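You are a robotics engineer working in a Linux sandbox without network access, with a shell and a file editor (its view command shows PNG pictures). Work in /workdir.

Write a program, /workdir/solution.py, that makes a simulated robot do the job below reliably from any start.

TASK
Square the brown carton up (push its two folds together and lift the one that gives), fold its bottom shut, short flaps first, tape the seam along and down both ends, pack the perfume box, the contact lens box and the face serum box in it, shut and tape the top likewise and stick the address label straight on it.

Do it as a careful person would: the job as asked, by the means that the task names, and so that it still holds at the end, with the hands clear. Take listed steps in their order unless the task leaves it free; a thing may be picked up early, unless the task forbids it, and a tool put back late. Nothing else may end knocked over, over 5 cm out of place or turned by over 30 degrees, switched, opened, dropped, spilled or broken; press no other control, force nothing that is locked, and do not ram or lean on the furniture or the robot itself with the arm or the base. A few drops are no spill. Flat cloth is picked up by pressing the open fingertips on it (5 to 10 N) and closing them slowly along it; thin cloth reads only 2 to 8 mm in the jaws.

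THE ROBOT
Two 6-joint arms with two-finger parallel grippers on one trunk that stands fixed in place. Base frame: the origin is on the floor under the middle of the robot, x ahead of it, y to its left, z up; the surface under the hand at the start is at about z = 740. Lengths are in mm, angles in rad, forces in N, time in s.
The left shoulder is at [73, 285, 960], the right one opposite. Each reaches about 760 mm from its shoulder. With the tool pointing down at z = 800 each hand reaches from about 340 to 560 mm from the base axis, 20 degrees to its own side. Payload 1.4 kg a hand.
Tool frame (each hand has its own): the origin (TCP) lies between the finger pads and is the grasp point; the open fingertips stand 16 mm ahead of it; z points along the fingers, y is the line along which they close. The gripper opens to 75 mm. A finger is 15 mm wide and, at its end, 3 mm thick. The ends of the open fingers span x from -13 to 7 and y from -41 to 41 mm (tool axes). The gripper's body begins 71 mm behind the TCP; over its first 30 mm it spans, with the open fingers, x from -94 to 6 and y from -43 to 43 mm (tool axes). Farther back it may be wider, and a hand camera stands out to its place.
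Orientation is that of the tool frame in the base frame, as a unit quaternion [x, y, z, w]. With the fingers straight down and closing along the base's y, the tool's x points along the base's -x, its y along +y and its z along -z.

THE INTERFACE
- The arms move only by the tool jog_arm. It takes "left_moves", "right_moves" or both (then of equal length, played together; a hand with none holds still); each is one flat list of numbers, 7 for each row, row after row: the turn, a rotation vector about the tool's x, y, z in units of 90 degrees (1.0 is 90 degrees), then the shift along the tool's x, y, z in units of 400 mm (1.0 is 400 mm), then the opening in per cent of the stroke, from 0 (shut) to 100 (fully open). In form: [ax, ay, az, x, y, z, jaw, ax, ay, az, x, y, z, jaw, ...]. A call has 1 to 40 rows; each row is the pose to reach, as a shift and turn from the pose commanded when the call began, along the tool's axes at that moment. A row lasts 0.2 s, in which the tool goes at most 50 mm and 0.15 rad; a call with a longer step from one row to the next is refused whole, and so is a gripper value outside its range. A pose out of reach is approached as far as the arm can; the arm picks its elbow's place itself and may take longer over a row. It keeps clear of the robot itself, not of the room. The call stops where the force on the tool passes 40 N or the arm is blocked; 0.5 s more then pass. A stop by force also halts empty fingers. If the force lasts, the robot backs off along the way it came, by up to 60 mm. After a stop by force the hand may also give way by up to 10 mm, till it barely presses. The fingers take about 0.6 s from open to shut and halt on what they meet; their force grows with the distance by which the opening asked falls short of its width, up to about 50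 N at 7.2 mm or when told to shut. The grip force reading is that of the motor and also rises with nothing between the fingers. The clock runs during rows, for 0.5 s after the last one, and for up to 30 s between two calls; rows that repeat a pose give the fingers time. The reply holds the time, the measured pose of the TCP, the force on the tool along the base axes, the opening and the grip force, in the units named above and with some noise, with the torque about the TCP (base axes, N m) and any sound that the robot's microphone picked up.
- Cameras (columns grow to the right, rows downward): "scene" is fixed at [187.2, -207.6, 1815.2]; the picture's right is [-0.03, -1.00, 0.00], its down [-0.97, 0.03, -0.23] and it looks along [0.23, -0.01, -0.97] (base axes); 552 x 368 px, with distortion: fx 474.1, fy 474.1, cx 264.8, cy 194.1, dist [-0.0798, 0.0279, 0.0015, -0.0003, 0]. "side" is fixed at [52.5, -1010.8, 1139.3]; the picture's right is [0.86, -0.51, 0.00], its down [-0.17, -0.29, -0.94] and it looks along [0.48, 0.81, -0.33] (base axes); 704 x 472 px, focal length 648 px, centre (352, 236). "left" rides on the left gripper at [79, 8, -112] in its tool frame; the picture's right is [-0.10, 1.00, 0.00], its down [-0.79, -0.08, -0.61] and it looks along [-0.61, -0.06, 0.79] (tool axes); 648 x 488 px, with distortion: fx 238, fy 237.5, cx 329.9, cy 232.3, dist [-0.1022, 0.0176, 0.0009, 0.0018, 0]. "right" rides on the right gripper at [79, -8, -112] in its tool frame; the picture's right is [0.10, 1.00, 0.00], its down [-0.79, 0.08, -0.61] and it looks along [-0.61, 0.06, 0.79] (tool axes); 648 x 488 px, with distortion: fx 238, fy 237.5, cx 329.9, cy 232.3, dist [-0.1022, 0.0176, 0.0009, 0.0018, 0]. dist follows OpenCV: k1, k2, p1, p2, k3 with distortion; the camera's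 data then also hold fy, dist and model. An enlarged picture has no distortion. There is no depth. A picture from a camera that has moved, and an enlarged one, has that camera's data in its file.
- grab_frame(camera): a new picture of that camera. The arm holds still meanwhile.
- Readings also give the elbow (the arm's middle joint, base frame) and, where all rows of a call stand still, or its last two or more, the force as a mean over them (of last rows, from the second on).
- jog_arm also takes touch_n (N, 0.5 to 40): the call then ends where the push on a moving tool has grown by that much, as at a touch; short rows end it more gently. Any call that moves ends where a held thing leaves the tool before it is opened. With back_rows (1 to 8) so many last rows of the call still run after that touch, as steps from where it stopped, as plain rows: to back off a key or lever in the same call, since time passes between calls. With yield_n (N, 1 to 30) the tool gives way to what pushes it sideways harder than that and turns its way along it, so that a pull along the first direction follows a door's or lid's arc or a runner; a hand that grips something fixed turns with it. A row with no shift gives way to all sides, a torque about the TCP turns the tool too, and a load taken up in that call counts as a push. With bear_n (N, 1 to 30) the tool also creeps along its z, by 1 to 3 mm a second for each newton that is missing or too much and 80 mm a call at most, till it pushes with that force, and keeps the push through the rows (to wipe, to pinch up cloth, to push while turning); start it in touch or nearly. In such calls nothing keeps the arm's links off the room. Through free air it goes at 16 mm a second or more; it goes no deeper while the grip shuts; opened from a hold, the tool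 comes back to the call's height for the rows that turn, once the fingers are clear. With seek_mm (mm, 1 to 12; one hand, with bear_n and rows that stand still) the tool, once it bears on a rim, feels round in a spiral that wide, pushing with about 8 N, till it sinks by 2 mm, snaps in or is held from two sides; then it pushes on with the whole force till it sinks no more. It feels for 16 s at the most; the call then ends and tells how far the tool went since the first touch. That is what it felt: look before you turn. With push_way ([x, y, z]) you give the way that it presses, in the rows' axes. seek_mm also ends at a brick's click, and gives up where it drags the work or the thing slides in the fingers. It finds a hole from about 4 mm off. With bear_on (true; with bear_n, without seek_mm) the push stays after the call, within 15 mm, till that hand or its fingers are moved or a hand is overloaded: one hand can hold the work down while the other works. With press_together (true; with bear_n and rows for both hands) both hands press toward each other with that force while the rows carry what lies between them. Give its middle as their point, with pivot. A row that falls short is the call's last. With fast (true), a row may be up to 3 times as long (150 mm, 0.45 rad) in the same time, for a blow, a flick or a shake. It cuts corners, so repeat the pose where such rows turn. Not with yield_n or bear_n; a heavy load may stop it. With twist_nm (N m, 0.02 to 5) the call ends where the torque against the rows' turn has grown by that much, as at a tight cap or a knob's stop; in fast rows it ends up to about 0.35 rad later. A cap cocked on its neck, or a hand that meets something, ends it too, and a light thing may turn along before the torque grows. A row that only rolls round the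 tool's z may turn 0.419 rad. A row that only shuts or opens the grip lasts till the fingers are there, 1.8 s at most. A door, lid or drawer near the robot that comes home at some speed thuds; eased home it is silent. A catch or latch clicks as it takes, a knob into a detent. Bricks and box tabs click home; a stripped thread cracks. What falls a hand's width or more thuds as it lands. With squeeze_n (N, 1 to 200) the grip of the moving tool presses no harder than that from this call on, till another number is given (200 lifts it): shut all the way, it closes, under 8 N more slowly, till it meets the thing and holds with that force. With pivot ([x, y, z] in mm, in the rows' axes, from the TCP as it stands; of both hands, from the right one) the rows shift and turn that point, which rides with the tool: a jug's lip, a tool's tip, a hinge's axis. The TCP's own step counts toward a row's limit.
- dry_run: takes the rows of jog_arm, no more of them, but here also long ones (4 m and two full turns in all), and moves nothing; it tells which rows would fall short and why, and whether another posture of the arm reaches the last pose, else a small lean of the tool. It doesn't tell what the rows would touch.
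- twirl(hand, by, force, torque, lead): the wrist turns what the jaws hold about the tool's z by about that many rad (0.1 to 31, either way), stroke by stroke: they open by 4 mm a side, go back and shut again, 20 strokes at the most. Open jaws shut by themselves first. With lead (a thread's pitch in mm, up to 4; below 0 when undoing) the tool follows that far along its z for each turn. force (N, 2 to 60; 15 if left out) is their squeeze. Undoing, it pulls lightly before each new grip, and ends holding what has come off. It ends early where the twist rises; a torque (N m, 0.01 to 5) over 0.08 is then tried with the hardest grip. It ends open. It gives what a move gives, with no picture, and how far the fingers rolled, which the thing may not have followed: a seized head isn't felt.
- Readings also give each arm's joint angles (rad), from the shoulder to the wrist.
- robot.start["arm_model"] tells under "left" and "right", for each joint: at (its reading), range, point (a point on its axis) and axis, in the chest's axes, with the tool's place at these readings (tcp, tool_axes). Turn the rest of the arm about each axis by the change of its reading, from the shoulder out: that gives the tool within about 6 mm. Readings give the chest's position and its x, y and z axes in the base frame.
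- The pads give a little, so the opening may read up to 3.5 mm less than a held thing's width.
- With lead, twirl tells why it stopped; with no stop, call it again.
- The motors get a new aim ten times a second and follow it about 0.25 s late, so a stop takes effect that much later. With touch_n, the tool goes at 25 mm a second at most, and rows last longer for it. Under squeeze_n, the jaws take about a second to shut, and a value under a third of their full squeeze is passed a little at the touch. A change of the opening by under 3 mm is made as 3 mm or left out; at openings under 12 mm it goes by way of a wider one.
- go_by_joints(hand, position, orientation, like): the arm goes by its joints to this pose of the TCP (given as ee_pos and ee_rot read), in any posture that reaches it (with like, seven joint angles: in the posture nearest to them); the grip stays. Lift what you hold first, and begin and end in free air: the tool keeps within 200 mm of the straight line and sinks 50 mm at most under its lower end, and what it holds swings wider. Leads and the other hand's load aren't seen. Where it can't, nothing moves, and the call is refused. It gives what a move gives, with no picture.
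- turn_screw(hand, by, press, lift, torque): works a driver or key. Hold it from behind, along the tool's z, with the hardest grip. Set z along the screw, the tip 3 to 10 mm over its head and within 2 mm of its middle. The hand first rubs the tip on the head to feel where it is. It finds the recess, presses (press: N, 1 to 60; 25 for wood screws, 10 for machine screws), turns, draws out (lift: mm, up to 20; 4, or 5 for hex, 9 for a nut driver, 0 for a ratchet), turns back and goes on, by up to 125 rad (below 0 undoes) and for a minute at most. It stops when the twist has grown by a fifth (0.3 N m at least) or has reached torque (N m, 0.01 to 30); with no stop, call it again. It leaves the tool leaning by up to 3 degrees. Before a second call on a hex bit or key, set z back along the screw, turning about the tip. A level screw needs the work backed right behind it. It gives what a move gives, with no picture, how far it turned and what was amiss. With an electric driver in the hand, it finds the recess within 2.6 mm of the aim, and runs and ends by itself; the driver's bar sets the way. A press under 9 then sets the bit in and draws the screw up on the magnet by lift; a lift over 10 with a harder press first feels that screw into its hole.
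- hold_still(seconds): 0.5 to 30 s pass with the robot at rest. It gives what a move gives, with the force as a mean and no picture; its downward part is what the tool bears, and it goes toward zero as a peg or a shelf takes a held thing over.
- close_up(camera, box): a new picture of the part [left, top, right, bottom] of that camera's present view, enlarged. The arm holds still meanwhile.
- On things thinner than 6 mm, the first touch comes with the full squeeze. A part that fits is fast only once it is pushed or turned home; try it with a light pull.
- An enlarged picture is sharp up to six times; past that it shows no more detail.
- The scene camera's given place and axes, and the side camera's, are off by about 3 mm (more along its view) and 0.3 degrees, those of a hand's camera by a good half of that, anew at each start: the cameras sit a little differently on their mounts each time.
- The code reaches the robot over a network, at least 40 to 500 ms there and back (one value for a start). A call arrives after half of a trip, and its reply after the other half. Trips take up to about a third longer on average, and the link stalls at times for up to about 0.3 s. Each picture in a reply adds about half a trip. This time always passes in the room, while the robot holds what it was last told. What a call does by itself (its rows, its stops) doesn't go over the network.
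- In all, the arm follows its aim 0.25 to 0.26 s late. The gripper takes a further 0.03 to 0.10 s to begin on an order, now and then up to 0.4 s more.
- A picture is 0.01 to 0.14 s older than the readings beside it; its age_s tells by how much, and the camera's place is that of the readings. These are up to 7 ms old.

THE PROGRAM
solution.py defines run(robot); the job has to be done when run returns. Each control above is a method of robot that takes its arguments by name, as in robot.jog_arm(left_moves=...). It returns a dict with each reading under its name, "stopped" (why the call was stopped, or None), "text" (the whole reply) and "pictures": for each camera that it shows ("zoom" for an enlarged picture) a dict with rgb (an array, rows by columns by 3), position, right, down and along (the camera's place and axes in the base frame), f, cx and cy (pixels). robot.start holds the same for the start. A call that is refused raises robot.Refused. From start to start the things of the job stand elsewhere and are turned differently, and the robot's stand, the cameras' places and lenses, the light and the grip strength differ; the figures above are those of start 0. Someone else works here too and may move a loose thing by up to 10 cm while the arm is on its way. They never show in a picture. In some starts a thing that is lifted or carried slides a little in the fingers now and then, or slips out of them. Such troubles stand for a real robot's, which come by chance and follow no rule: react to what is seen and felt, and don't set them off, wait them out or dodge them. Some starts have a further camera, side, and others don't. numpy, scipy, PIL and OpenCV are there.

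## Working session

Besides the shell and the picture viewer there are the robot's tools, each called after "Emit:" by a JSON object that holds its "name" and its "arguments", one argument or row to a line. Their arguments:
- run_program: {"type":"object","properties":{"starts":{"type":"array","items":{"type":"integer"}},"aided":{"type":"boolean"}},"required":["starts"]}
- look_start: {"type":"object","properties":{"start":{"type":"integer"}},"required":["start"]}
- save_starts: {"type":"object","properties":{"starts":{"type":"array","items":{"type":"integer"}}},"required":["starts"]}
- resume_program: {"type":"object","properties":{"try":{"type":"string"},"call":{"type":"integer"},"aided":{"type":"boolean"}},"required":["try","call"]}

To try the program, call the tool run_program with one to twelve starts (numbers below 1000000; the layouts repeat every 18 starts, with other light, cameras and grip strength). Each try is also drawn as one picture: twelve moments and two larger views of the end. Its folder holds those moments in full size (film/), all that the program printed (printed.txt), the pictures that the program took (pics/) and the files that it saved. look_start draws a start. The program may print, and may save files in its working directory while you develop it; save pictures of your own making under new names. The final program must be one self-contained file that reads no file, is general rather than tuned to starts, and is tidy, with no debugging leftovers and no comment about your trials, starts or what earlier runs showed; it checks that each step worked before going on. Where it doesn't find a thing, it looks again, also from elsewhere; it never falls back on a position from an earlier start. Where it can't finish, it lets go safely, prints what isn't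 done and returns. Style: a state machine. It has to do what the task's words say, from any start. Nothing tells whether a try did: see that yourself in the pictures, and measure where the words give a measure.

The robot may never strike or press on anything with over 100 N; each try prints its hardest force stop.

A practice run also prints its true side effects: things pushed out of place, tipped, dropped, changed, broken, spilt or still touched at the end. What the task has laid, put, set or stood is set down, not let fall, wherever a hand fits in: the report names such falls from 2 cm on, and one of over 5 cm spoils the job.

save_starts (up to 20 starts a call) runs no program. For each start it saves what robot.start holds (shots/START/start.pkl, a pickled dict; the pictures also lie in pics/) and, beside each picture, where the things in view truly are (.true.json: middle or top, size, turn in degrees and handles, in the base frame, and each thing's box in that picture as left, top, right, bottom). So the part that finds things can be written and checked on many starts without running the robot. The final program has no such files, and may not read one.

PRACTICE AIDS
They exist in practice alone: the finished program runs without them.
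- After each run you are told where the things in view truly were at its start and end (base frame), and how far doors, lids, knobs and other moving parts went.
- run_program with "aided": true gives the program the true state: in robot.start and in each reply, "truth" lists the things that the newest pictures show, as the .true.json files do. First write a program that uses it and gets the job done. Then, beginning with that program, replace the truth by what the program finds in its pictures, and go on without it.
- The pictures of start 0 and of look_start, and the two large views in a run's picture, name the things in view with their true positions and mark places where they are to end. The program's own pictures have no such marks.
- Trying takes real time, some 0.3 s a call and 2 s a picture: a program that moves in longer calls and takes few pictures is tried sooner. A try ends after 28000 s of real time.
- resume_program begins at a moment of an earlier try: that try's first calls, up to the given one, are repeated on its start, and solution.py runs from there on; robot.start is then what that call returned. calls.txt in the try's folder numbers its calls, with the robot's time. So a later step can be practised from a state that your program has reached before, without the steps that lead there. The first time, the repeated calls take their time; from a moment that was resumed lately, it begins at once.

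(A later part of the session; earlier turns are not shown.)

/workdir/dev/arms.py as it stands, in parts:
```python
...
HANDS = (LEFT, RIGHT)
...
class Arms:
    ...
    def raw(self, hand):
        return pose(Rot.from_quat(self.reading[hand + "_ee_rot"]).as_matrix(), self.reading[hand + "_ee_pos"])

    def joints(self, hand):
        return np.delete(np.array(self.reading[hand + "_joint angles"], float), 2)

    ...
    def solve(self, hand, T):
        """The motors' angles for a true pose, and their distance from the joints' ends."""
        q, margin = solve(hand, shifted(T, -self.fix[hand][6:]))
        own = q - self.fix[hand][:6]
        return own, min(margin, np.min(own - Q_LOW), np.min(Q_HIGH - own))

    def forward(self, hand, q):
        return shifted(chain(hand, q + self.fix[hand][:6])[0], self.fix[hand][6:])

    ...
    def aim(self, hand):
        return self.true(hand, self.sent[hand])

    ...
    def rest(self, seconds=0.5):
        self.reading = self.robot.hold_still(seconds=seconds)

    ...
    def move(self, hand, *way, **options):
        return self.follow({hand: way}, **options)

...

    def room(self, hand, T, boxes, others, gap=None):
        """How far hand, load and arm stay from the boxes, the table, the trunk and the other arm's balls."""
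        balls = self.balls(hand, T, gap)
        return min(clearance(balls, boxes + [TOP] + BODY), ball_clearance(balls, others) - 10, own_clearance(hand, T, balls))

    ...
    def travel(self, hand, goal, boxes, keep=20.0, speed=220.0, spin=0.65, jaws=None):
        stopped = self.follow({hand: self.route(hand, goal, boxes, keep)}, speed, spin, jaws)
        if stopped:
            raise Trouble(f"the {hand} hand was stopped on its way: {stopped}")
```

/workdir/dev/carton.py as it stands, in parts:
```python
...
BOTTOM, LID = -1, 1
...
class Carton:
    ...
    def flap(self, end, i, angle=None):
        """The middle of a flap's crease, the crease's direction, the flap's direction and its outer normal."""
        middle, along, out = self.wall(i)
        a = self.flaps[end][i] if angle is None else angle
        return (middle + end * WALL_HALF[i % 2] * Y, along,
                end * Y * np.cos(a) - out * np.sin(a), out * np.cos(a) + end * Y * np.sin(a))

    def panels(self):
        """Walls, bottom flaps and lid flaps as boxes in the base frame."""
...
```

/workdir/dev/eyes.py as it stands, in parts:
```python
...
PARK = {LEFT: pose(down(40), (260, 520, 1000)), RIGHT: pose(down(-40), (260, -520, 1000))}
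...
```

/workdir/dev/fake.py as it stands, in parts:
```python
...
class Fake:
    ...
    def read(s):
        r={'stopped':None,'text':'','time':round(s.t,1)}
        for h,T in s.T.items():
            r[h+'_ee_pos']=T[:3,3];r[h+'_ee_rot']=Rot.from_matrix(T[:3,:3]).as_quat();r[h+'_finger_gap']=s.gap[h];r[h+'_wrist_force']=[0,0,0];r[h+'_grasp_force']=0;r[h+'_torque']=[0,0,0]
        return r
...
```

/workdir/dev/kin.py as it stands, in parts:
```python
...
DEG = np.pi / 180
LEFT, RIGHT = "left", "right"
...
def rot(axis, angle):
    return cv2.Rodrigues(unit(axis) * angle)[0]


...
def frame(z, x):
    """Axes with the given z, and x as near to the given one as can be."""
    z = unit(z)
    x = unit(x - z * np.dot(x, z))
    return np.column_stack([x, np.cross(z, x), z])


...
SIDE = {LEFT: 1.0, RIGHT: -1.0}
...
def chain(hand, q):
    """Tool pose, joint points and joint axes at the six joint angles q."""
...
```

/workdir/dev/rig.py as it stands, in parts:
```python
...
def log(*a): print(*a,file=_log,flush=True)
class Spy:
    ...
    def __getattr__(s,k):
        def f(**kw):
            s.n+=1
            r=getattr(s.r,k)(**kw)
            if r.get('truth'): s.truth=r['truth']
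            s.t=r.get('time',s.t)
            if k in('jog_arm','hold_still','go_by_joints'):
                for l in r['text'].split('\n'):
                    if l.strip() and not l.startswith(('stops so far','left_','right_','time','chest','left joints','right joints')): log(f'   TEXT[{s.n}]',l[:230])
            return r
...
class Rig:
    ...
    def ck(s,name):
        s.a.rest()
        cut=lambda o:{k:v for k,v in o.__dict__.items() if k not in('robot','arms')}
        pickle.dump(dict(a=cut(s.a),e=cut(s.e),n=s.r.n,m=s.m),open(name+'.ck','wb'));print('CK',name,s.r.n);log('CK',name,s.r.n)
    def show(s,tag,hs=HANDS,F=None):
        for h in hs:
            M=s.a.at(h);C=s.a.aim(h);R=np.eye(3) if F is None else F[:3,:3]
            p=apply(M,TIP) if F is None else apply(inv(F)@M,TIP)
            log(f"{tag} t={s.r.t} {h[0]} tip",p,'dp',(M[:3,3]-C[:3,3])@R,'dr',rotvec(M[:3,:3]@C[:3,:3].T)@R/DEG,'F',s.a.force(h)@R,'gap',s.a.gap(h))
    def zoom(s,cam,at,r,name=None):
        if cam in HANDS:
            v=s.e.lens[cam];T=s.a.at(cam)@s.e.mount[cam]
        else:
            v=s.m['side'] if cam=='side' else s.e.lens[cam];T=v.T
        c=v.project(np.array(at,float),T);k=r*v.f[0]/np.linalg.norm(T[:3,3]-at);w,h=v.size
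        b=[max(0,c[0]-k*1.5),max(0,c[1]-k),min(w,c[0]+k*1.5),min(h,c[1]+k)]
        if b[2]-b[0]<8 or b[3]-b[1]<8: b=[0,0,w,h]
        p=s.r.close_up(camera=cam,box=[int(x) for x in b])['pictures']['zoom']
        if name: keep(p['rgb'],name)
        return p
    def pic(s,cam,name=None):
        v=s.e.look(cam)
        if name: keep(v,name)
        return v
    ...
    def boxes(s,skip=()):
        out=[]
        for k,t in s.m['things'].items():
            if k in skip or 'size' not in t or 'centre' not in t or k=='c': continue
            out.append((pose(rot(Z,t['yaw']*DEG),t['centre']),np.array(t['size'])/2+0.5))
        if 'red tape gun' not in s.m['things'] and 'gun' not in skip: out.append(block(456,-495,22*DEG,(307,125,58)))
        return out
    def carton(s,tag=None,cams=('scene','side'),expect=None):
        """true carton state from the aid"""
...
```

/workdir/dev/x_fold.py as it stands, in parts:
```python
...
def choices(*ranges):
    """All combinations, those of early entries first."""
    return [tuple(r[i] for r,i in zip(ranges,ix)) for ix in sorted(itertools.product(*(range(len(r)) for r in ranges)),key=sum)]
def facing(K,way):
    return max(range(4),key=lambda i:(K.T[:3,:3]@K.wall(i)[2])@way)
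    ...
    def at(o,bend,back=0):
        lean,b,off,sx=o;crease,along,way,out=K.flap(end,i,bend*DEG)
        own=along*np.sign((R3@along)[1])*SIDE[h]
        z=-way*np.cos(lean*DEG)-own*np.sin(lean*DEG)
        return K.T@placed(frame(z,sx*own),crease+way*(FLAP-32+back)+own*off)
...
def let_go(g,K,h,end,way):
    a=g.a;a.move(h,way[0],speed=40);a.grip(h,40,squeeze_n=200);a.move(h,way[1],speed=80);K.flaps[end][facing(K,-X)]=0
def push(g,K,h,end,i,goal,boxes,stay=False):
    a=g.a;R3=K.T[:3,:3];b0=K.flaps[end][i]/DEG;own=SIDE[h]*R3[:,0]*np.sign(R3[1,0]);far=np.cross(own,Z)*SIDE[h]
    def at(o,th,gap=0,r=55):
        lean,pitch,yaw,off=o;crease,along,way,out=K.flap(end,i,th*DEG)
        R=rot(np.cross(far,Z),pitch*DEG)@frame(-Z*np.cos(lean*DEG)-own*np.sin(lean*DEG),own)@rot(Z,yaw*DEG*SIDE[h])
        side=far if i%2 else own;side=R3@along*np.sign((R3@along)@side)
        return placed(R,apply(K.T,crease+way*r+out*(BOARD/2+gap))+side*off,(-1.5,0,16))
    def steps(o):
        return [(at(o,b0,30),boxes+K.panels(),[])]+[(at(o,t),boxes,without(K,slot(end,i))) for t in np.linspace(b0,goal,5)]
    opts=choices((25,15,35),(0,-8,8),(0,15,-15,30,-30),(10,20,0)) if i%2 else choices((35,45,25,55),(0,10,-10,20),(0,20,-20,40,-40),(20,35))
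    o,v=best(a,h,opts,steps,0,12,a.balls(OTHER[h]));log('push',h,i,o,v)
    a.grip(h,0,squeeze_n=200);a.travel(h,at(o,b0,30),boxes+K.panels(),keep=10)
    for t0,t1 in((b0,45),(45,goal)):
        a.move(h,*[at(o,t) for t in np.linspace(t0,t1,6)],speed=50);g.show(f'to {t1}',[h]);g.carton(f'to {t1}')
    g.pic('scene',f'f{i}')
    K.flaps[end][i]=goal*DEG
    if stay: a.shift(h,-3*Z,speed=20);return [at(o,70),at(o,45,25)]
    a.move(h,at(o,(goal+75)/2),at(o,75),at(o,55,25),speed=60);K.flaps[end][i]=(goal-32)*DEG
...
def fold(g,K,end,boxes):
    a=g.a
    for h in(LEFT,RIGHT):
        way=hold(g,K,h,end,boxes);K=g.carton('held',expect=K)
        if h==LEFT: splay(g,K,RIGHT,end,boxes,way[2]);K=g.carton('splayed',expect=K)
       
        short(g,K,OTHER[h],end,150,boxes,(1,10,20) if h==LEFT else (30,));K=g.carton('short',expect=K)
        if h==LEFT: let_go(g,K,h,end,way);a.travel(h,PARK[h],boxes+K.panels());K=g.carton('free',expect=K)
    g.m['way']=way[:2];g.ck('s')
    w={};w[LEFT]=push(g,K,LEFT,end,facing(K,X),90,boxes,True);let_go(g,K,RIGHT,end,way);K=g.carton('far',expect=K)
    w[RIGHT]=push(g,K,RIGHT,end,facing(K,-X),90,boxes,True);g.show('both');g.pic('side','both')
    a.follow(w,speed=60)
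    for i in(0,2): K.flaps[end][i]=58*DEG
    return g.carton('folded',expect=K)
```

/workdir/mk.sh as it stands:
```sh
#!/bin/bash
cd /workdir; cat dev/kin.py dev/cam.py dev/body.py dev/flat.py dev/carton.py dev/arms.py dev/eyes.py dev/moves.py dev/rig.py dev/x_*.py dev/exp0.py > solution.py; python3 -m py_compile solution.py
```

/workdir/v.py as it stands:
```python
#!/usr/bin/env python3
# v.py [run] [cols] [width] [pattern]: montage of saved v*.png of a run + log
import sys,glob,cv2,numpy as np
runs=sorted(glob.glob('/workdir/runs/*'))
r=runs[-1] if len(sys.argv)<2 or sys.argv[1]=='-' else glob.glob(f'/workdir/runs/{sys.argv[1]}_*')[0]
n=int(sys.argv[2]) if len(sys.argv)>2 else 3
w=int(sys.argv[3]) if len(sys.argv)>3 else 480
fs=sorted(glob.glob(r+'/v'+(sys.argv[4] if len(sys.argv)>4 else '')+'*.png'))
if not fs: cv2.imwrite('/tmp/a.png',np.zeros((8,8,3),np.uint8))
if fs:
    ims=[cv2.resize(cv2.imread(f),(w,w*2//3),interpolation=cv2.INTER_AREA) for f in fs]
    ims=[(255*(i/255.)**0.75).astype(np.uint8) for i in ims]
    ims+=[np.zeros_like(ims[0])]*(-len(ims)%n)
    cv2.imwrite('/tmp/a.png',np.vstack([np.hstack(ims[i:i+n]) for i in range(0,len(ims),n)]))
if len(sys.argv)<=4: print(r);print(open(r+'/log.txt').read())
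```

```bash
cd /workdir && ./v.py - 4 400
```

```text
/workdir/runs/037_start8
start t=0 at [ 366.5 -139.5  866.3] x [   7 -100    0] y [   0    0 -100] skew 79 B [ 1 -1  4  0] L [-1  0  1  0] e1 lb bt lt
hold left (35, -5, 40, 1) 15
held t=206.6 at [ 362.2 -139.2  867.6] x [   7 -100    0] y [   1    0 -100] skew 79 B [-3 -1  4  0] L [0 0 1 0] e1 lt
splay right 2 (20, 25, -20, 20) 12
splay t=216.7 at [ 387.  -131.4  868.9] x [ 15 -99   0] y [  -3   -1 -100] skew 75 B [-23  -1 -15   0] L [-1  0  4  0] e1 lt
splayed t=219.7 at [ 366.8 -138.5  866.3] x [   7 -100    0] y [   0    0 -100] skew 78 B [-6 -1 -2  0] L [0 0 1 0] e1 lt
short right 1 (30, 25, 0, 8) 9.296006553932646 [44, 16, 13, 13, 17, 3]
to 45 t=227.5 r tip [ 312.2 -203.1  953.9] dp [ 0.7 -6.4 -0.5] dr [-1.9 -0.5  0.4] F [ 4.3 -5.9  3.6] gap 0.0
to 45 t=227.5 at [ 366.6 -121.8  866.3] x [   7 -100    0] y [   0    0 -100] skew 90 B [-6 40 -2  0] L [0 0 1 0] e1 lt
to 90 t=229.7 r tip [ 311.4 -183.1  917.7] dp [-4.  -5.4  1.2] dr [-1.1  0.5  0.3] F [ 0.6 -4.2  6.2] gap 0.0
to 90 t=229.7 at [ 366.6 -121.6  866.3] x [   7 -100    0] y [   0    0 -100] skew 90 B [-6 90 -2  0] L [0 0 1 0] e1 lt
to 150 t=233.6 r tip [ 317.5 -195.8  870. ] dp [-4.9  5.3  2.8] dr [ 1.6  1.1 -0.3] F [-2.5  0.1  3.3] gap 0.0
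to 150 1s t=233.6 at [ 366.6 -121.6  866.4] x [   7 -100    0] y [   0    0 -100] skew 90 B [ -6 143  -2   0] L [0 0 1 0] e1 lt
off t=236.5 at [ 366.5 -123.8  866.3] x [   7 -100    0] y [   0    0 -100] skew 89 B [-6 80 -2  0] L [0 0 1 0] e1 lt
to 150 t=249.9 r tip [ 319.2 -196.8  869.9] dp [-3.3  4.4  2.7] dr [ 1.6  1.  -0.2] F [-1.4  0.1  3. ] gap 0.0
to 150 10s t=249.9 at [ 366.6 -124.   866.4] x [   7 -100    0] y [   0    0 -100] skew 89 B [ -6 143  -2   0] L [0 0 1 0] e1 lt
off t=252.7 at [ 366.6 -124.5  866.3] x [   7 -100    0] y [   0    0 -100] skew 88 B [-6 87 -2  0] L [0 0 1 0] e1 lt
to 150 t=276.1 r tip [ 319.6 -197.7  869.8] dp [-2.9  3.5  2.6] dr [ 1.4  0.9 -0.2] F [-0.8  0.4  3.1] gap 0.0
to 150 20s t=276.1 at [ 366.7 -124.4  866.3] x [   7 -100    0] y [   0    0 -100] skew 88 B [ -6 144  -2   0] L [0 0 1 0] e1 lt
off t=278.8 at [ 366.6 -124.5  866.3] x [   7 -100    0] y [   0    0 -100] skew 88 B [-6 87 -2  0] L [0 0 1 0] e1 lt
short t=280.2 at [ 366.6 -124.5  866.3] x [   7 -100    0] y [   0    0 -100] skew 88 B [-6 87 -2  0] L [0 0 1 0] e1 lt
free t=289.7 at [ 367.4 -124.6  866.3] x [   7 -100    0] y [   0    0 -100] skew 89 B [-5 87 -2  0] L [0 0 1 0] e1 lt
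hold right (35, -5, 40, 1) 15
held t=300.5 at [ 364.5 -124.9  866.3] x [   7 -100    0] y [   0    0 -100] skew 89 B [-5 87 -2  0] L [0 0 1 0] e1 lt
short left 3 (40, 25, 0, 8) 9.464531977365645 [44, 15, 13, 13, 17, 3]
to 45 t=308.4 l tip [295.2 -51.7 953.9] dp [-3.   5.7 -0.4] dr [ 1.4  0.7 -0.5] F [-4.4  8.8  0.2] gap 0.0
to 45 t=308.4 at [ 364.6 -127.   866.4] x [   7 -100    0] y [   0    0 -100] skew 87 B [-5 87 -2 37] L [0 0 1 0] e1 lt
to 90 t=310.6 l tip [296.9 -72.  918.3] dp [-7.8  3.9  1.8] dr [ 0.1  2.1 -0.6] F [-6.4  7.4  1.5] gap 0.0
to 90 t=310.6 at [ 364.7 -127.1  866.4] x [   7 -100    0] y [   0    0 -100] skew 88 B [-5 87 -2 88] L [0 0 1 0] e1 lt
to 150 t=343.5 l tip [307.  -59.8 870.7] dp [-1.8 -8.2  3.7] dr [-1.9  0.6  0.3] F [-2.6  1.4  2.1] gap 0.0
to 150 30s t=343.5 at [ 365.  -126.8  866.4] x [   7 -100    0] y [   0    0 -100] skew 88 B [ -5  87  -2 141] L [0 0 1 0] e1 lt
off t=346.3 at [ 365.  -126.7  866.3] x [   7 -100    0] y [   0    0 -100] skew 87 B [-5 87 -2 90] L [0 0 1 0] e1 lt
short t=347.7 at [ 365.  -126.7  866.3] x [   7 -100    0] y [   0    0 -100] skew 87 B [-5 87 -2 88] L [0 0 1 0] e1 lt
CK s 280
push left 2 (45, 0, 0, 20) 12
to 45 t=355.9 l tip [ 418.5 -108.5  963.5] dp [14.8 -1.9  7.4] dr [-1.1 -3.9  0.6] F [-0.7  6.7  0.4] gap 0.0
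to 45 t=355.9 at [ 357.1 -126.7  866.3] x [   8 -100    0] y [   0    0 -100] skew 87 B [-4 88 24 86] L [5 0 1 0] e1 lt
to 90 t=358.1 l tip [ 416.9 -120.3  941. ] dp [ 29.7 -11.9  22.4] dr [-4.1 -8.3  0.9] F [6.9 1.5 9.6] gap 0.0
to 90 t=358.1 at [ 353.8 -127.3  866.2] x [   8 -100    0] y [   0    0 -100] skew 87 B [-3 88 36 86] L [ 7  0 -2  0] e1 lt
far t=363.1 at [ 343.5 -127.6  866.3] x [ 10 -99   0] y [   0    0 -100] skew 87 B [-5 88 33 86] L [ 3  0 -4  0] e1 lt
push right 0 (35, 0, 20, 35) 12
to 45 t=368.8 r tip [ 284.  -166.9  955.7] dp [-23.3  -2.8  -0.4] dr [-0.2  5.9 -0.9] F [-6.9 -0.5  6.6] gap 0.0
to 45 t=368.8 at [ 345.  -127.9  866.5] x [  10 -100    0] y [   0    0 -100] skew 88 B [21 87 34 86] L [ 1  0 -3  0] e1 lt
to 90 t=371.0 r tip [ 279.6 -162.5  922.9] dp [-43.8  -0.5   4.7] dr [ 1.1 11.3 -1.3] F [-8.9 -2.4 11.4] gap 0.0
to 90 t=371.0 at [ 351.6 -127.4  866.3] x [  10 -100    0] y [   0    0 -100] skew 88 B [30 87 35 87] L [-4  0  2  0] e1 lt
both t=372.4 l tip [ 418.7 -118.4  936.4] dp [ 31.4 -10.2  20.9] dr [-3.6 -8.8  1.3] F [ 5.8 -0.1  5.6] gap 0.0
both t=372.4 r tip [ 279.5 -162.1  921.6] dp [-43.9  -0.1   6.4] dr [ 1.1 11.2 -1.3] F [-7.3 -4.7 19.6] gap 0.0
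folded t=374.6 at [ 362.6 -143.1  866.4] x [ 36 -93   0] y [   0    0 -100] skew 88 B [13 87 17 86] L [0 0 0 0] e1 lt
end t=385.1 at [ 362.5 -143.2  866.4] x [ 36 -93   0] y [   0    0 -100] skew 88 B [13 87 17 86] L [0 0 0 0] e1 lb bt lt
CK h 316
```

View /tmp/a.png

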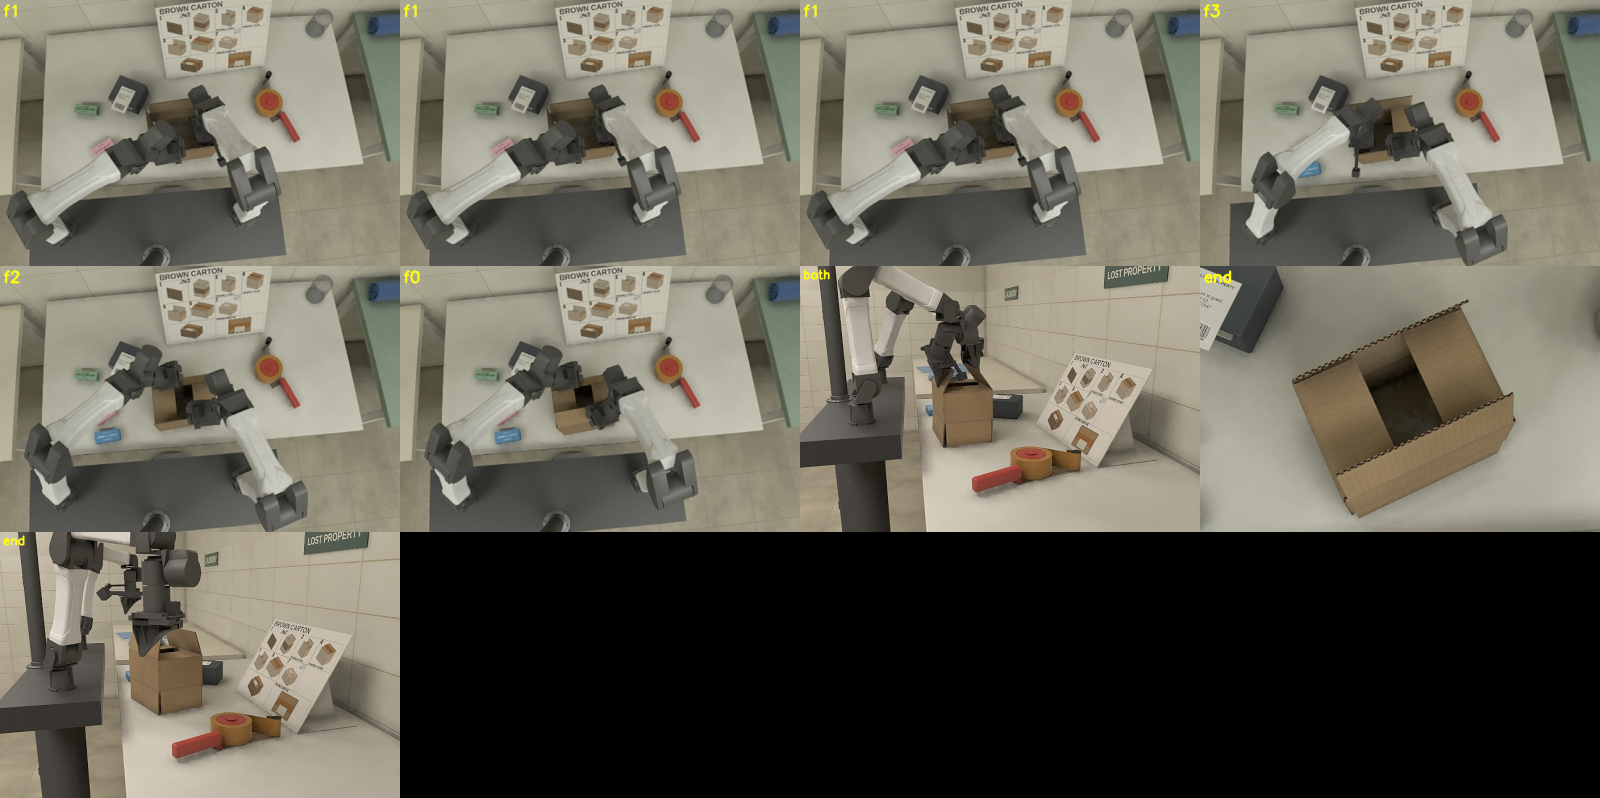

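```bash
cd /workdir
python3 - <<'E'
s=open('dev/arms.py').read()
s=s.replace('''    def room(self''','''    def press_through(self, hand, way, speed=50.0):
        """Leads a loaded hand through poses, adding to each what the arm has given way so far."""
        for T in way:
            give = self.solve(hand, self.aim(hand))[0] - self.solve(hand, self.at(hand))[0]
            stopped = self.move(hand, self.forward(hand, self.solve(hand, T)[0] + give), speed=speed)
            if stopped:
                return stopped
        return None

    def room(self''')
open('dev/arms.py','w').write(s)
s=open('dev/rig.py').read()
s=s.replace("            s.t=r.get('time',s.t)\n","""            s.t=r.get('time',s.t)
            if k in('jog_arm','hold_still'): s.last={k:v for k,v in r.items() if k not in('pictures','truth')}
""")
s=s.replace("    def zoom(s,cam","""    def joints(s,tag,h):
        a=s.a;q=solve(h,a.raw(h))[0];T,p,ax=chain(h,q);J=np.vstack([np.cross(ax,T[:3,3]-p).T/1000,ax.T])
        tau=J.T@np.r_[a.reading[h+'_wrist_force'],a.reading[h+'_torque']]
        log(tag,h[0],'dq',(q-solve(h,a.sent[h])[0])/DEG,'tau',np.round(tau*100).astype(int))
    def zoom(s,cam""")
open('dev/rig.py','w').write(s)
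s=open('dev/x_fold.py').read()
s=s.replace("def at(o,th,gap=0,r=55):\n        lean,pitch,yaw,off=o;crease,along,way,out=K.flap(end,i,th*DEG)\n        R=rot(np.cross(far,Z),pitch*DEG)@frame(-Z*np.cos(lean*DEG)-own*np.sin(lean*DEG),own)@rot(Z,yaw*DEG*SIDE[h])\n        side","def at(o,th,gap=0,r=60):\n        lean,pitch,yaw,off=o;crease,along,way,out=K.flap(end,i,th*DEG)\n        R=rot(np.cross(far,Z),pitch*DEG)@frame(-Z*np.cos(lean*DEG)-own*np.sin(lean*DEG),own)@rot(Z,yaw*DEG*SIDE[h])\n        side")
s=s.replace("""    for t0,t1 in((b0,45),(45,goal)):
        a.move(h,*[at(o,t) for t in np.linspace(t0,t1,6)],speed=50);g.show(f'to {t1}',[h]);g.carton(f'to {t1}')
""","""    g.joints('free',h)
    for t in(10,25,40,52,64,76,86,90):
        a.press_through(h,[at(o,t)]);g.joints(f'to {t}',h)
        if t in(25,52,76,90): g.show('  ',[h]);g.carton('  ')
""")
s=s.replace("    w={};w[LEFT]","    return longs(g,K,end,boxes,way)\ndef longs(g,K,end,boxes,way):\n    a=g.a;w={};w[LEFT]")
s=s.replace("g.show('both');","a.rest(10);g.joints('10s',RIGHT);g.show('both');g.carton('both');")
s=s.replace("choices((35,45,25,55),(0,10,-10,20),(0,20,-20,40,-40),(20,35))","choices((35,45,25,55),(0,10,-10,20) if i==facing(K,X) else (35,25,45,15),(0,20,-20,40,-40),(15,25,35))")
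open('dev/x_fold.py','w').write(s)
E
cat > dev/exp0.py <<'E'
def run(robot):
    g=Rig(robot,('037','s'));a=g.a;boxes=g.boxes();K=g.carton('start')
    K=longs(g,K,BOTTOM,boxes,g.m['way'])
    for h in HANDS: a.travel(h,PARK[h],boxes+K.panels());g.joints('park',h)
    g.zoom('scene',K.T[:3,3]+50*Z,150,'end');g.pic('side','end');g.carton('end');g.ck('h')
E
./mk.sh; python3 dev/fake.py | grep -v dq
```

```text
push left 2 (45, 0, 0, 25) 12
push right 0 (35, 35, 0, 15) 12

cpu 0.3 sim 54
```

Emit:
{"name": "resume_program", "arguments": {
  "try": "037_start8",
  "call": 280,
  "aided": true
}}

```text
start 8: the program ran to its end; ended at 412 s after 61 calls; force stops 0; side effects: none; picture: runs/038_start8/film.png
truly, at the start (base frame, mm): brown carton middle [340.0, -108.0, 742.0], turned -79.0 degrees; perfume box middle [357.0, 194.0, 758.0], turned 119.0 degrees; brown carton inside top [296.0, -117.0, 818.0], turned -79.0 degrees; contact lens box middle [272.0, 184.0, 753.0], turned 95.0 degrees; face serum box middle [526.0, 264.0, 757.0], turned -100.0 degrees; address label middle [535.0, 101.0, 815.0], turned -118.0 degrees; brown carton left wall middle [334.0, -79.0, 748.0], turned to 2.0 degrees (shut 90.0, open 0.0); brown carton left bottom flap middle [251.0, -96.0, 748.0], turned to 0.0 degrees (shut 90.0, open 0.0); brown carton front bottom flap middle [253.0, -126.0, 742.0], turned to 0.0 degrees (shut 90.0, open 0.0); brown carton left top flap middle [417.0, -62.0, 748.0], turned to 0.0 degrees (shut 90.0, open 0.0); brown carton back wall middle [370.0, -255.0, 751.0], turned to 178.0 degrees (shut 90.0, open 0.0); brown carton front top flap middle [427.0, -91.0, 742.0], turned to 0.0 degrees (shut 90.0, open 0.0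); brown carton back bottom flap middle [283.0, -273.0, 751.0], turned to 0.0 degrees (shut 90.0, open 0.0); brown carton right wall middle [376.0, -285.0, 744.0], turned to 2.0 degrees (shut 90.0, open 0.0); brown carton right bottom flap middle [293.0, -302.0, 744.0], turned to -0.0 degrees (shut 90.0, open 0.0); brown carton back top flap middle [457.0, -238.0, 751.0], turned to 0.0 degrees (shut 90.0, open 0.0)
truly, at the end (base frame, mm): brown carton middle [337.0, -110.0, 866.0], turned -73.0 degrees; perfume box middle [357.0, 194.0, 758.0], turned 119.0 degrees; brown carton inside top [410.0, -87.0, 911.0], turned -73.0 degrees; contact lens box middle [272.0, 184.0, 753.0], turned 95.0 degrees; face serum box middle [526.0, 264.0, 757.0], turned -100.0 degrees; address label middle [535.0, 101.0, 815.0], turned -118.0 degrees; red tape gun middle [456.0, -495.0, 769.0], turned 22.0 degrees; brown carton right wall middle [443.0, -193.0, 866.0], turned to 87.4 degrees (shut 90.0, open 0.0); brown carton right bottom flap middle [433.0, -156.0, 914.0], turned to 88.8 degrees (shut 90.0, open 0.0); brown carton front bottom flap middle [334.0, -111.0, 955.0], turned to -4.8 degrees (shut 90.0, open 0.0); brown carton right top flap middle [443.0, -193.0, 781.0], turned to -0.0 degrees (shut 90.0, open 0.0)
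truly, parts that move: brown carton left wall turns from 90 (shut) to 0 (open) degrees: 2 at the start, 2 to 90.3 on the way, 87.4 at the end; brown carton left bottom flap turns from 90 (shut) to 0 (open) degrees: 0 at the start, 0 to 140.7 on the way, 92.5 at the end; brown carton front bottom flap turns from 90 (shut) to 0 (open) degrees: 0 at the start, -22.6 to 0.9 on the way, -4.8 at the end; brown carton left top flap turns from 90 (shut) to 0 (open) degrees: 0 at the start, 0 to 0 on the way, 0 at the end; brown carton back wall turns from 90 (shut) to 0 (open) degrees: 178 at the start, 89.7 to 178 on the way, 92.6 at the end; brown carton front top flap turns from 90 (shut) to 0 (open) degrees: 0 at the start, -1.2 to 10.5 on the way, -1.2 at the end; brown carton back bottom flap turns from 90 (shut) to 0 (open) degrees: 0 at the start, -15.2 to 90.3 on the way, 52.9 at the end; brown carton right wall turns from 90 (shut) to 0 (open) degrees: 2 at the start, 2 to 90.3 on the way, 87.4 at the end
CK h 341
```

```bash
cd /workdir && ./v.py - 3 440
```

```text
/workdir/runs/038_start8
start t=0 at [ 364.7 -126.2  866.4] x [   7 -100    0] y [   0    0 -100] skew 87 B [-5 87 -2 87] L [0 0 1 0] e1 lt
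push left 2 (45, 0, 0, 25) 12
free l dq [ 0.   0.7 -2.2  1.3  0.4  0.1] tau [53 21 25 22 -6 13]
to 10 l dq [-0.3  0.5 -0.8 -1.1  0.9 -1. ] tau [-265 -193 -312 -226   62  -46]
to 25 l dq [-0.3  0.2 -0.7 -2.   1.9 -1.5] tau [-273 -168 -289 -202   64  -46]
   t=357.3 l tip [421.3 -99.8 973.4] dp [15.  -1.1  4.3] dr [-0.4 -4.   0.3] F [ 9.1 -1.8  3.9] gap 0.0
   t=357.3 at [ 354.9 -126.5  868. ] x [   7 -100    0] y [   2    0 -100] skew 87 B [-2 88 14 85] L [4 0 1 0] e0 lt
to 40 l dq [-0.5 -0.3 -0.2 -4.   2.7 -1.8] tau [-360 -227 -342 -215  100  -50]
to 52 l dq [-0.7 -0.2 -0.7 -6.   3.7 -2.1] tau [-271 -175  -75    0   78  -23]
   t=360.5 l tip [ 404.6 -105.7  959.8] dp [32.9 -7.3 13.6] dr [-2.5 -8.6  1.3] F [1.8 5.7 3.1] gap 0.0
   t=360.5 at [ 346.6 -127.5  865.9] x [   7 -100    0] y [   1    0 -100] skew 87 B [-1 88 25 85] L [10  0  0  0] e1 
to 64 l dq [-0.5 -0.2 -0.6 -7.2  3.1 -2. ] tau [-259 -296 -457 -281   84  -46]
to 76 l dq [-0.2 -0.4 -0.4 -5.6  1.3 -1. ] tau [-133 -215 -315 -187   39  -29]
   t=363.4 l tip [ 369.7 -101.9  930.4] dp [ 21.7 -12.8  12.6] dr [-3.7 -6.   0.2] F [ 5.8 -3.3  4.1] gap 0.0
   t=363.4 at [ 349.1 -126.3  866.2] x [   7 -100    0] y [   0    0 -100] skew 88 B [-2 90 83 89] L [8 0 2 0] e1 
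to 86 l dq [-0.2 -0.4 -0.9 -3.5 -0.3 -0.3] tau [-106 -420 -430 -193    0  -18]
to 90 l dq [-0.4 -0.8 -1.  -2.8 -1.6 -0.1] tau [-179 -711 -504 -136  -20    0]
   t=365.6 l tip [ 376.1 -101.8  921.1] dp [ 10.  -11.2  18.8] dr [-4.1 -2.5 -0.6] F [ 1.9  3.2 15.1] gap 0.0
   t=365.6 at [ 355.  -125.6  866.3] x [   8 -100    0] y [   0    0 -100] skew 88 B [-3 90 90 90] L [4 0 5 0] e1 lt
far t=370.5 at [ 356.1 -125.6  866.3] x [   8 -100    0] y [   0    0 -100] skew 88 B [-5 90 90 90] L [3 0 6 0] e1 lt
push right 0 (35, 35, 0, 15) 12
free r dq [ 0.4  0.3 -0.3  0.4  0.2  0.1] tau [-60 -49 -97 -28  46 -16]
to 10 r dq [ 0.3  0.2 -0.2  1.6 -0.4  0.9] tau [ 51 -33 -17  29 -37  21]
to 25 r dq [ 0.3  0.2 -0.2  1.4 -0.5  0.8] tau [ 1 24 59 45 -9 19]
   t=377.3 r tip [ 305.6 -142.5  972.4] dp [-5.2  0.3 -3.7] dr [-0.   1.9  0.1] F [-1.1 -0.6 -0.5] gap 0.0
   t=377.3 at [ 386.  -117.6  866.5] x [   8 -100    0] y [   0    0 -100] skew 87 B [-5 89 72 91] L [0 0 4 0] e1 lt
to 40 r dq [-0.1 -0.2 -0.2  0.8 -0.4  0.3] tau [ 46 -44 -36   5 -31  17]
to 52 r dq [ 0.3 -0.1 -0.2  0.7  0.2  0.5] tau [ 16  13  77  59 -12  15]
   t=379.7 r tip [ 327.5 -141.1  954. ] dp [-2.2 -0.1 -0.5] dr [-0.1  0.6 -0.2] F [-2.5 -0.8 -0.3] gap 0.0
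   t=379.7 at [399.3 -99.5 866.3] x [ 24 -97   0] y [   0    0 -100] skew 87 B [-5 89 53 92] L [0 0 5 0] e1 lt
to 64 r dq [ 0.  -0.2 -0.3  0.7  0.1  0.3] tau [ -2 -58 -94 -33  -1  -4]
to 76 r dq [ 0.3 -0.1 -0.3  0.7  0.2  0.5] tau [  -7  -89 -112  -37   -2   -2]
   t=382.1 r tip [ 338.4 -139.2  932.2] dp [-1.7  0.7  0.6] dr [ 0.   0.5 -0.1] F [-0.4 -0.4  3.3] gap 0.0
   t=382.1 at [406.2 -94.5 866.3] x [ 28 -96   0] y [   0    0 -100] skew 87 B [-5 89 53 92] L [0 0 5 0] e1 lt
to 86 r dq [ 0.2 -0.2 -0.2  0.7  0.1  0.4] tau [  14  -68 -135  -62  -12   -2]
to 90 r dq [ 0.  -0.4 -0.4  0.3  0.1  0.2] tau [  14 -102 -108  -25  -11    4]
   t=384.3 r tip [ 343.9 -139.8  921.4] dp [1.1 0.3 3.9] dr [ 0.2 -0.4 -0.2] F [-1.6 -0.1  4.1] gap 0.0
   t=384.3 at [409.3 -91.7 866.3] x [ 29 -96   0] y [   0    0 -100] skew 87 B [-5 89 53 92] L [-1  0  5  0] e1 lt
10s r dq [ 0.  -0.3 -0.5 -0.3 -0.   0.1] tau [  13 -131 -118  -28  -13    1]
both t=396.3 l tip [368.9 -91.7 901.7] dp [ 3.1 -1.9  3. ] dr [-0.7 -0.4 -0.2] F [-0.5  0.6  2.1] gap 0.0
both t=396.3 r tip [ 346.  -138.6  920.8] dp [3.2 1.5 6.1] dr [ 0.5 -1.  -0. ] F [-2.1 -0.7  5.3] gap 0.0
both t=396.3 at [411.5 -90.6 866.2] x [ 29 -96   0] y [   0    0 -100] skew 87 B [-5 89 53 93] L [-1  0  5  0] e1 lt
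folded t=399.3 at [411.5 -90.5 866.2] x [ 29 -96   0] y [   0    0 -100] skew 87 B [-5 89 53 92] L [-1  0  5  0] e1 lt
park l dq [-0.  -0.4  0.4 -0.2 -0.2 -0.3] tau [ 21  53  78  27 -18  -2]
park r dq [ 0.   0.1 -0.3  0.  -0.2 -0.4] tau [ 15  66 183 116 -14   2]
end t=409.9 at [411.6 -90.9 866.3] x [ 29 -96   0] y [   0    0 -100] skew 87 B [-5 89 53 92] L [-1  0  5  0] e0 bb lb ft bt lt
CK h 341
```

View /tmp/a.png

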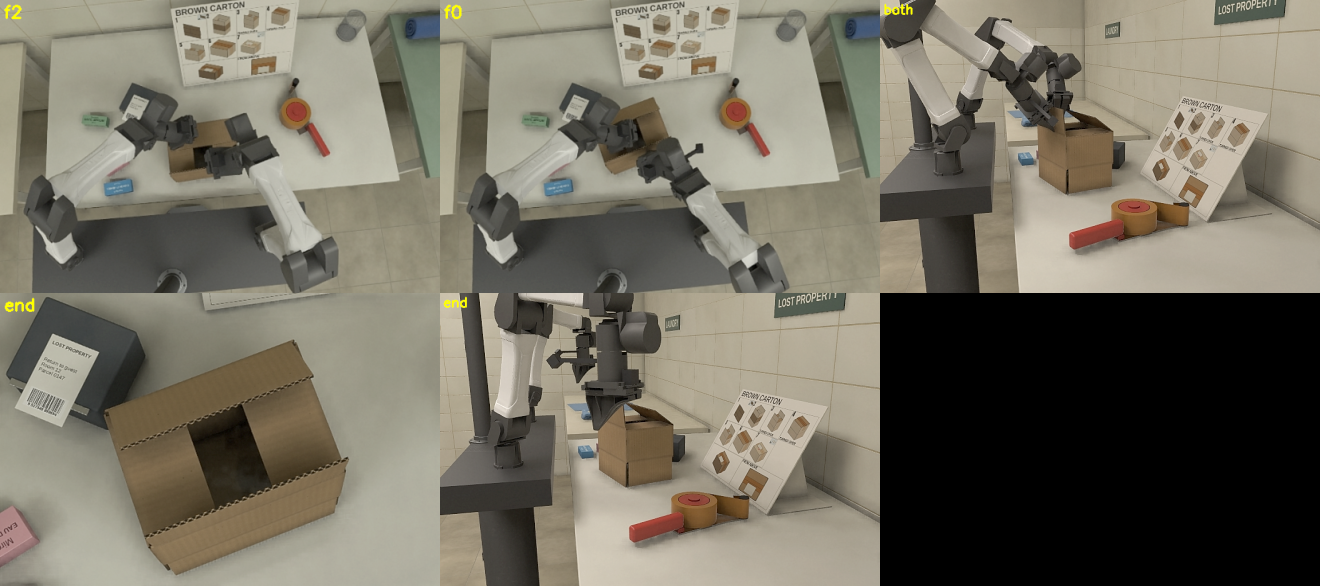

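```bash
cd /workdir && grep -n "" runs/038_start8/calls.txt | sed -n 296,312p | tr '\n' ';'
python3 - <<'E'
s=open('dev/x_fold.py').read()
s=s.replace("""let_go(g,K,RIGHT,end,way);K=g.carton('far',expect=K)
""","""let_go(g,K,RIGHT,end,way);K=g.carton('far',expect=K)
    g.m['w']=w;g.ck('t');g.show('0',[LEFT])
    for k in range(3): a.rest(3);g.show('wait',[LEFT]);g.carton('wait')
""")
s=s.replace("""    g.joints('free',h)
""","""    g.carton('arrived');g.show('arrived')
""")
s=s.replace("for t in(10,25,40,52,64,76,86,90):\n        a.press_through(h,[at(o,t)]);g.joints(f'to {t}',h)\n        if t in(25,52,76,90): g.show('  ',[h]);g.carton('  ')","for t in(10,25,40,52,64,76,86,90) if h==LEFT else (-5,0,5,10,15,20,25):\n        a.press_through(h,[at(o,t)])\n        if h==RIGHT: g.show(f'{t}');g.carton('  ');g.zoom('side',K.T[:3,3],150,str(t))")
open('dev/x_fold.py','w').write(s)
E
./mk.sh; python3 dev/fake.py | grep -v dq
```

```text
296:296 363.7 s grab_frame;297:297 364.7 s jog_arm;298:298 365.6 s jog_arm;299:299 365.7 s grab_frame;300:300 365.9 s grab_frame;301:301 366.0 s grab_frame;302:302 367.0 s jog_arm;303:303 367.9 s jog_arm;304:304 368.9 s jog_arm;305:305 370.5 s jog_arm;306:306 370.6 s grab_frame;307:307 370.8 s grab_frame;308:308 371.9 s jog_arm;309:309 374.0 s jog_arm;310:310 375.8 s jog_arm;311:311 377.3 s jog_arm;312:312 377.4 s grab_frame;push left 2 (45, 0, 0, 25) 12
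push right 0 (35, 35, 0, 15) 12

cpu 0.3 sim 60
```

Emit:
{"name": "resume_program", "arguments": {
  "try": "037_start8",
  "call": 280,
  "aided": true
}}

```text
start 8: the program ran to its end; ended at 424 s after 79 calls; force stops 0; side effects: none; picture: runs/039_start8/film.png
truly, at the start (base frame, mm): brown carton middle [340.0, -108.0, 742.0], turned -79.0 degrees; perfume box middle [357.0, 194.0, 758.0], turned 119.0 degrees; brown carton inside top [296.0, -117.0, 818.0], turned -79.0 degrees; contact lens box middle [272.0, 184.0, 753.0], turned 95.0 degrees; face serum box middle [526.0, 264.0, 757.0], turned -100.0 degrees; address label middle [535.0, 101.0, 815.0], turned -118.0 degrees; brown carton left wall middle [334.0, -79.0, 748.0], turned to 2.0 degrees (shut 90.0, open 0.0); brown carton left bottom flap middle [251.0, -96.0, 748.0], turned to 0.0 degrees (shut 90.0, open 0.0); brown carton front bottom flap middle [253.0, -126.0, 742.0], turned to 0.0 degrees (shut 90.0, open 0.0); brown carton left top flap middle [417.0, -62.0, 748.0], turned to 0.0 degrees (shut 90.0, open 0.0); brown carton back wall middle [370.0, -255.0, 751.0], turned to 178.0 degrees (shut 90.0, open 0.0); brown carton front top flap middle [427.0, -91.0, 742.0], turned to 0.0 degrees (shut 90.0, open 0.0); brown carton back bottom flap middle [283.0, -273.0, 751.0], turned to 0.0 degrees (shut 90.0, open 0.0); brown carton right wall middle [376.0, -285.0, 744.0], turned to 2.0 degrees (shut 90.0, open 0.0); brown carton right bottom flap middle [293.0, -302.0, 744.0], turned to -0.0 degrees (shut 90.0, open 0.0); brown carton back top flap middle [457.0, -238.0, 751.0], turned to 0.0 degrees (shut 90.0, open 0.0)
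truly, at the end (base frame, mm): brown carton middle [329.0, -115.0, 866.0], turned -79.0 degrees; perfume box middle [357.0, 194.0, 758.0], turned 119.0 degrees; brown carton inside top [405.0, -100.0, 911.0], turned -79.0 degrees; contact lens box middle [272.0, 184.0, 753.0], turned 95.0 degrees; face serum box middle [526.0, 264.0, 757.0], turned -100.0 degrees; address label middle [535.0, 101.0, 815.0], turned -118.0 degrees; red tape gun middle [456.0, -495.0, 769.0], turned 22.0 degrees; brown carton right wall middle [425.0, -208.0, 866.0], turned to 87.4 degrees (shut 90.0, open 0.0); brown carton right bottom flap middle [420.0, -170.0, 914.0], turned to 88.8 degrees (shut 90.0, open 0.0); brown carton front bottom flap middle [326.0, -115.0, 955.0], turned to -4.8 degrees (shut 90.0, open 0.0); brown carton right top flap middle [425.0, -208.0, 781.0], turned to -0.0 degrees (shut 90.0, open 0.0)
truly, parts that move: brown carton left wall turns from 90 (shut) to 0 (open) degrees: 2 at the start, 2 to 88.1 on the way, 87.4 at the end; brown carton left bottom flap turns from 90 (shut) to 0 (open) degrees: 0 at the start, 0 to 94.9 on the way, 85.4 at the end; brown carton front bottom flap turns from 90 (shut) to 0 (open) degrees: 0 at the start, -5 to 0 on the way, -4.8 at the end; brown carton left top flap turns from 90 (shut) to 0 (open) degrees: 0 at the start, 0 to 0 on the way, 0 at the end; brown carton back wall turns from 90 (shut) to 0 (open) degrees: 178 at the start, 91.9 to 178 on the way, 92.6 at the end; brown carton front top flap turns from 90 (shut) to 0 (open) degrees: 0 at the start, -0.2 to 10.8 on the way, 0.2 at the end; brown carton back bottom flap turns from 90 (shut) to 0 (open) degrees: 0 at the start, -2.3 to 90.3 on the way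, 53.1 at the end; brown carton right wall turns from 90 (shut) to 0 (open) degrees: 2 at the start, 2 to 88.1 on the way, 87.4 at the end
CK t 302
CK h 359
```

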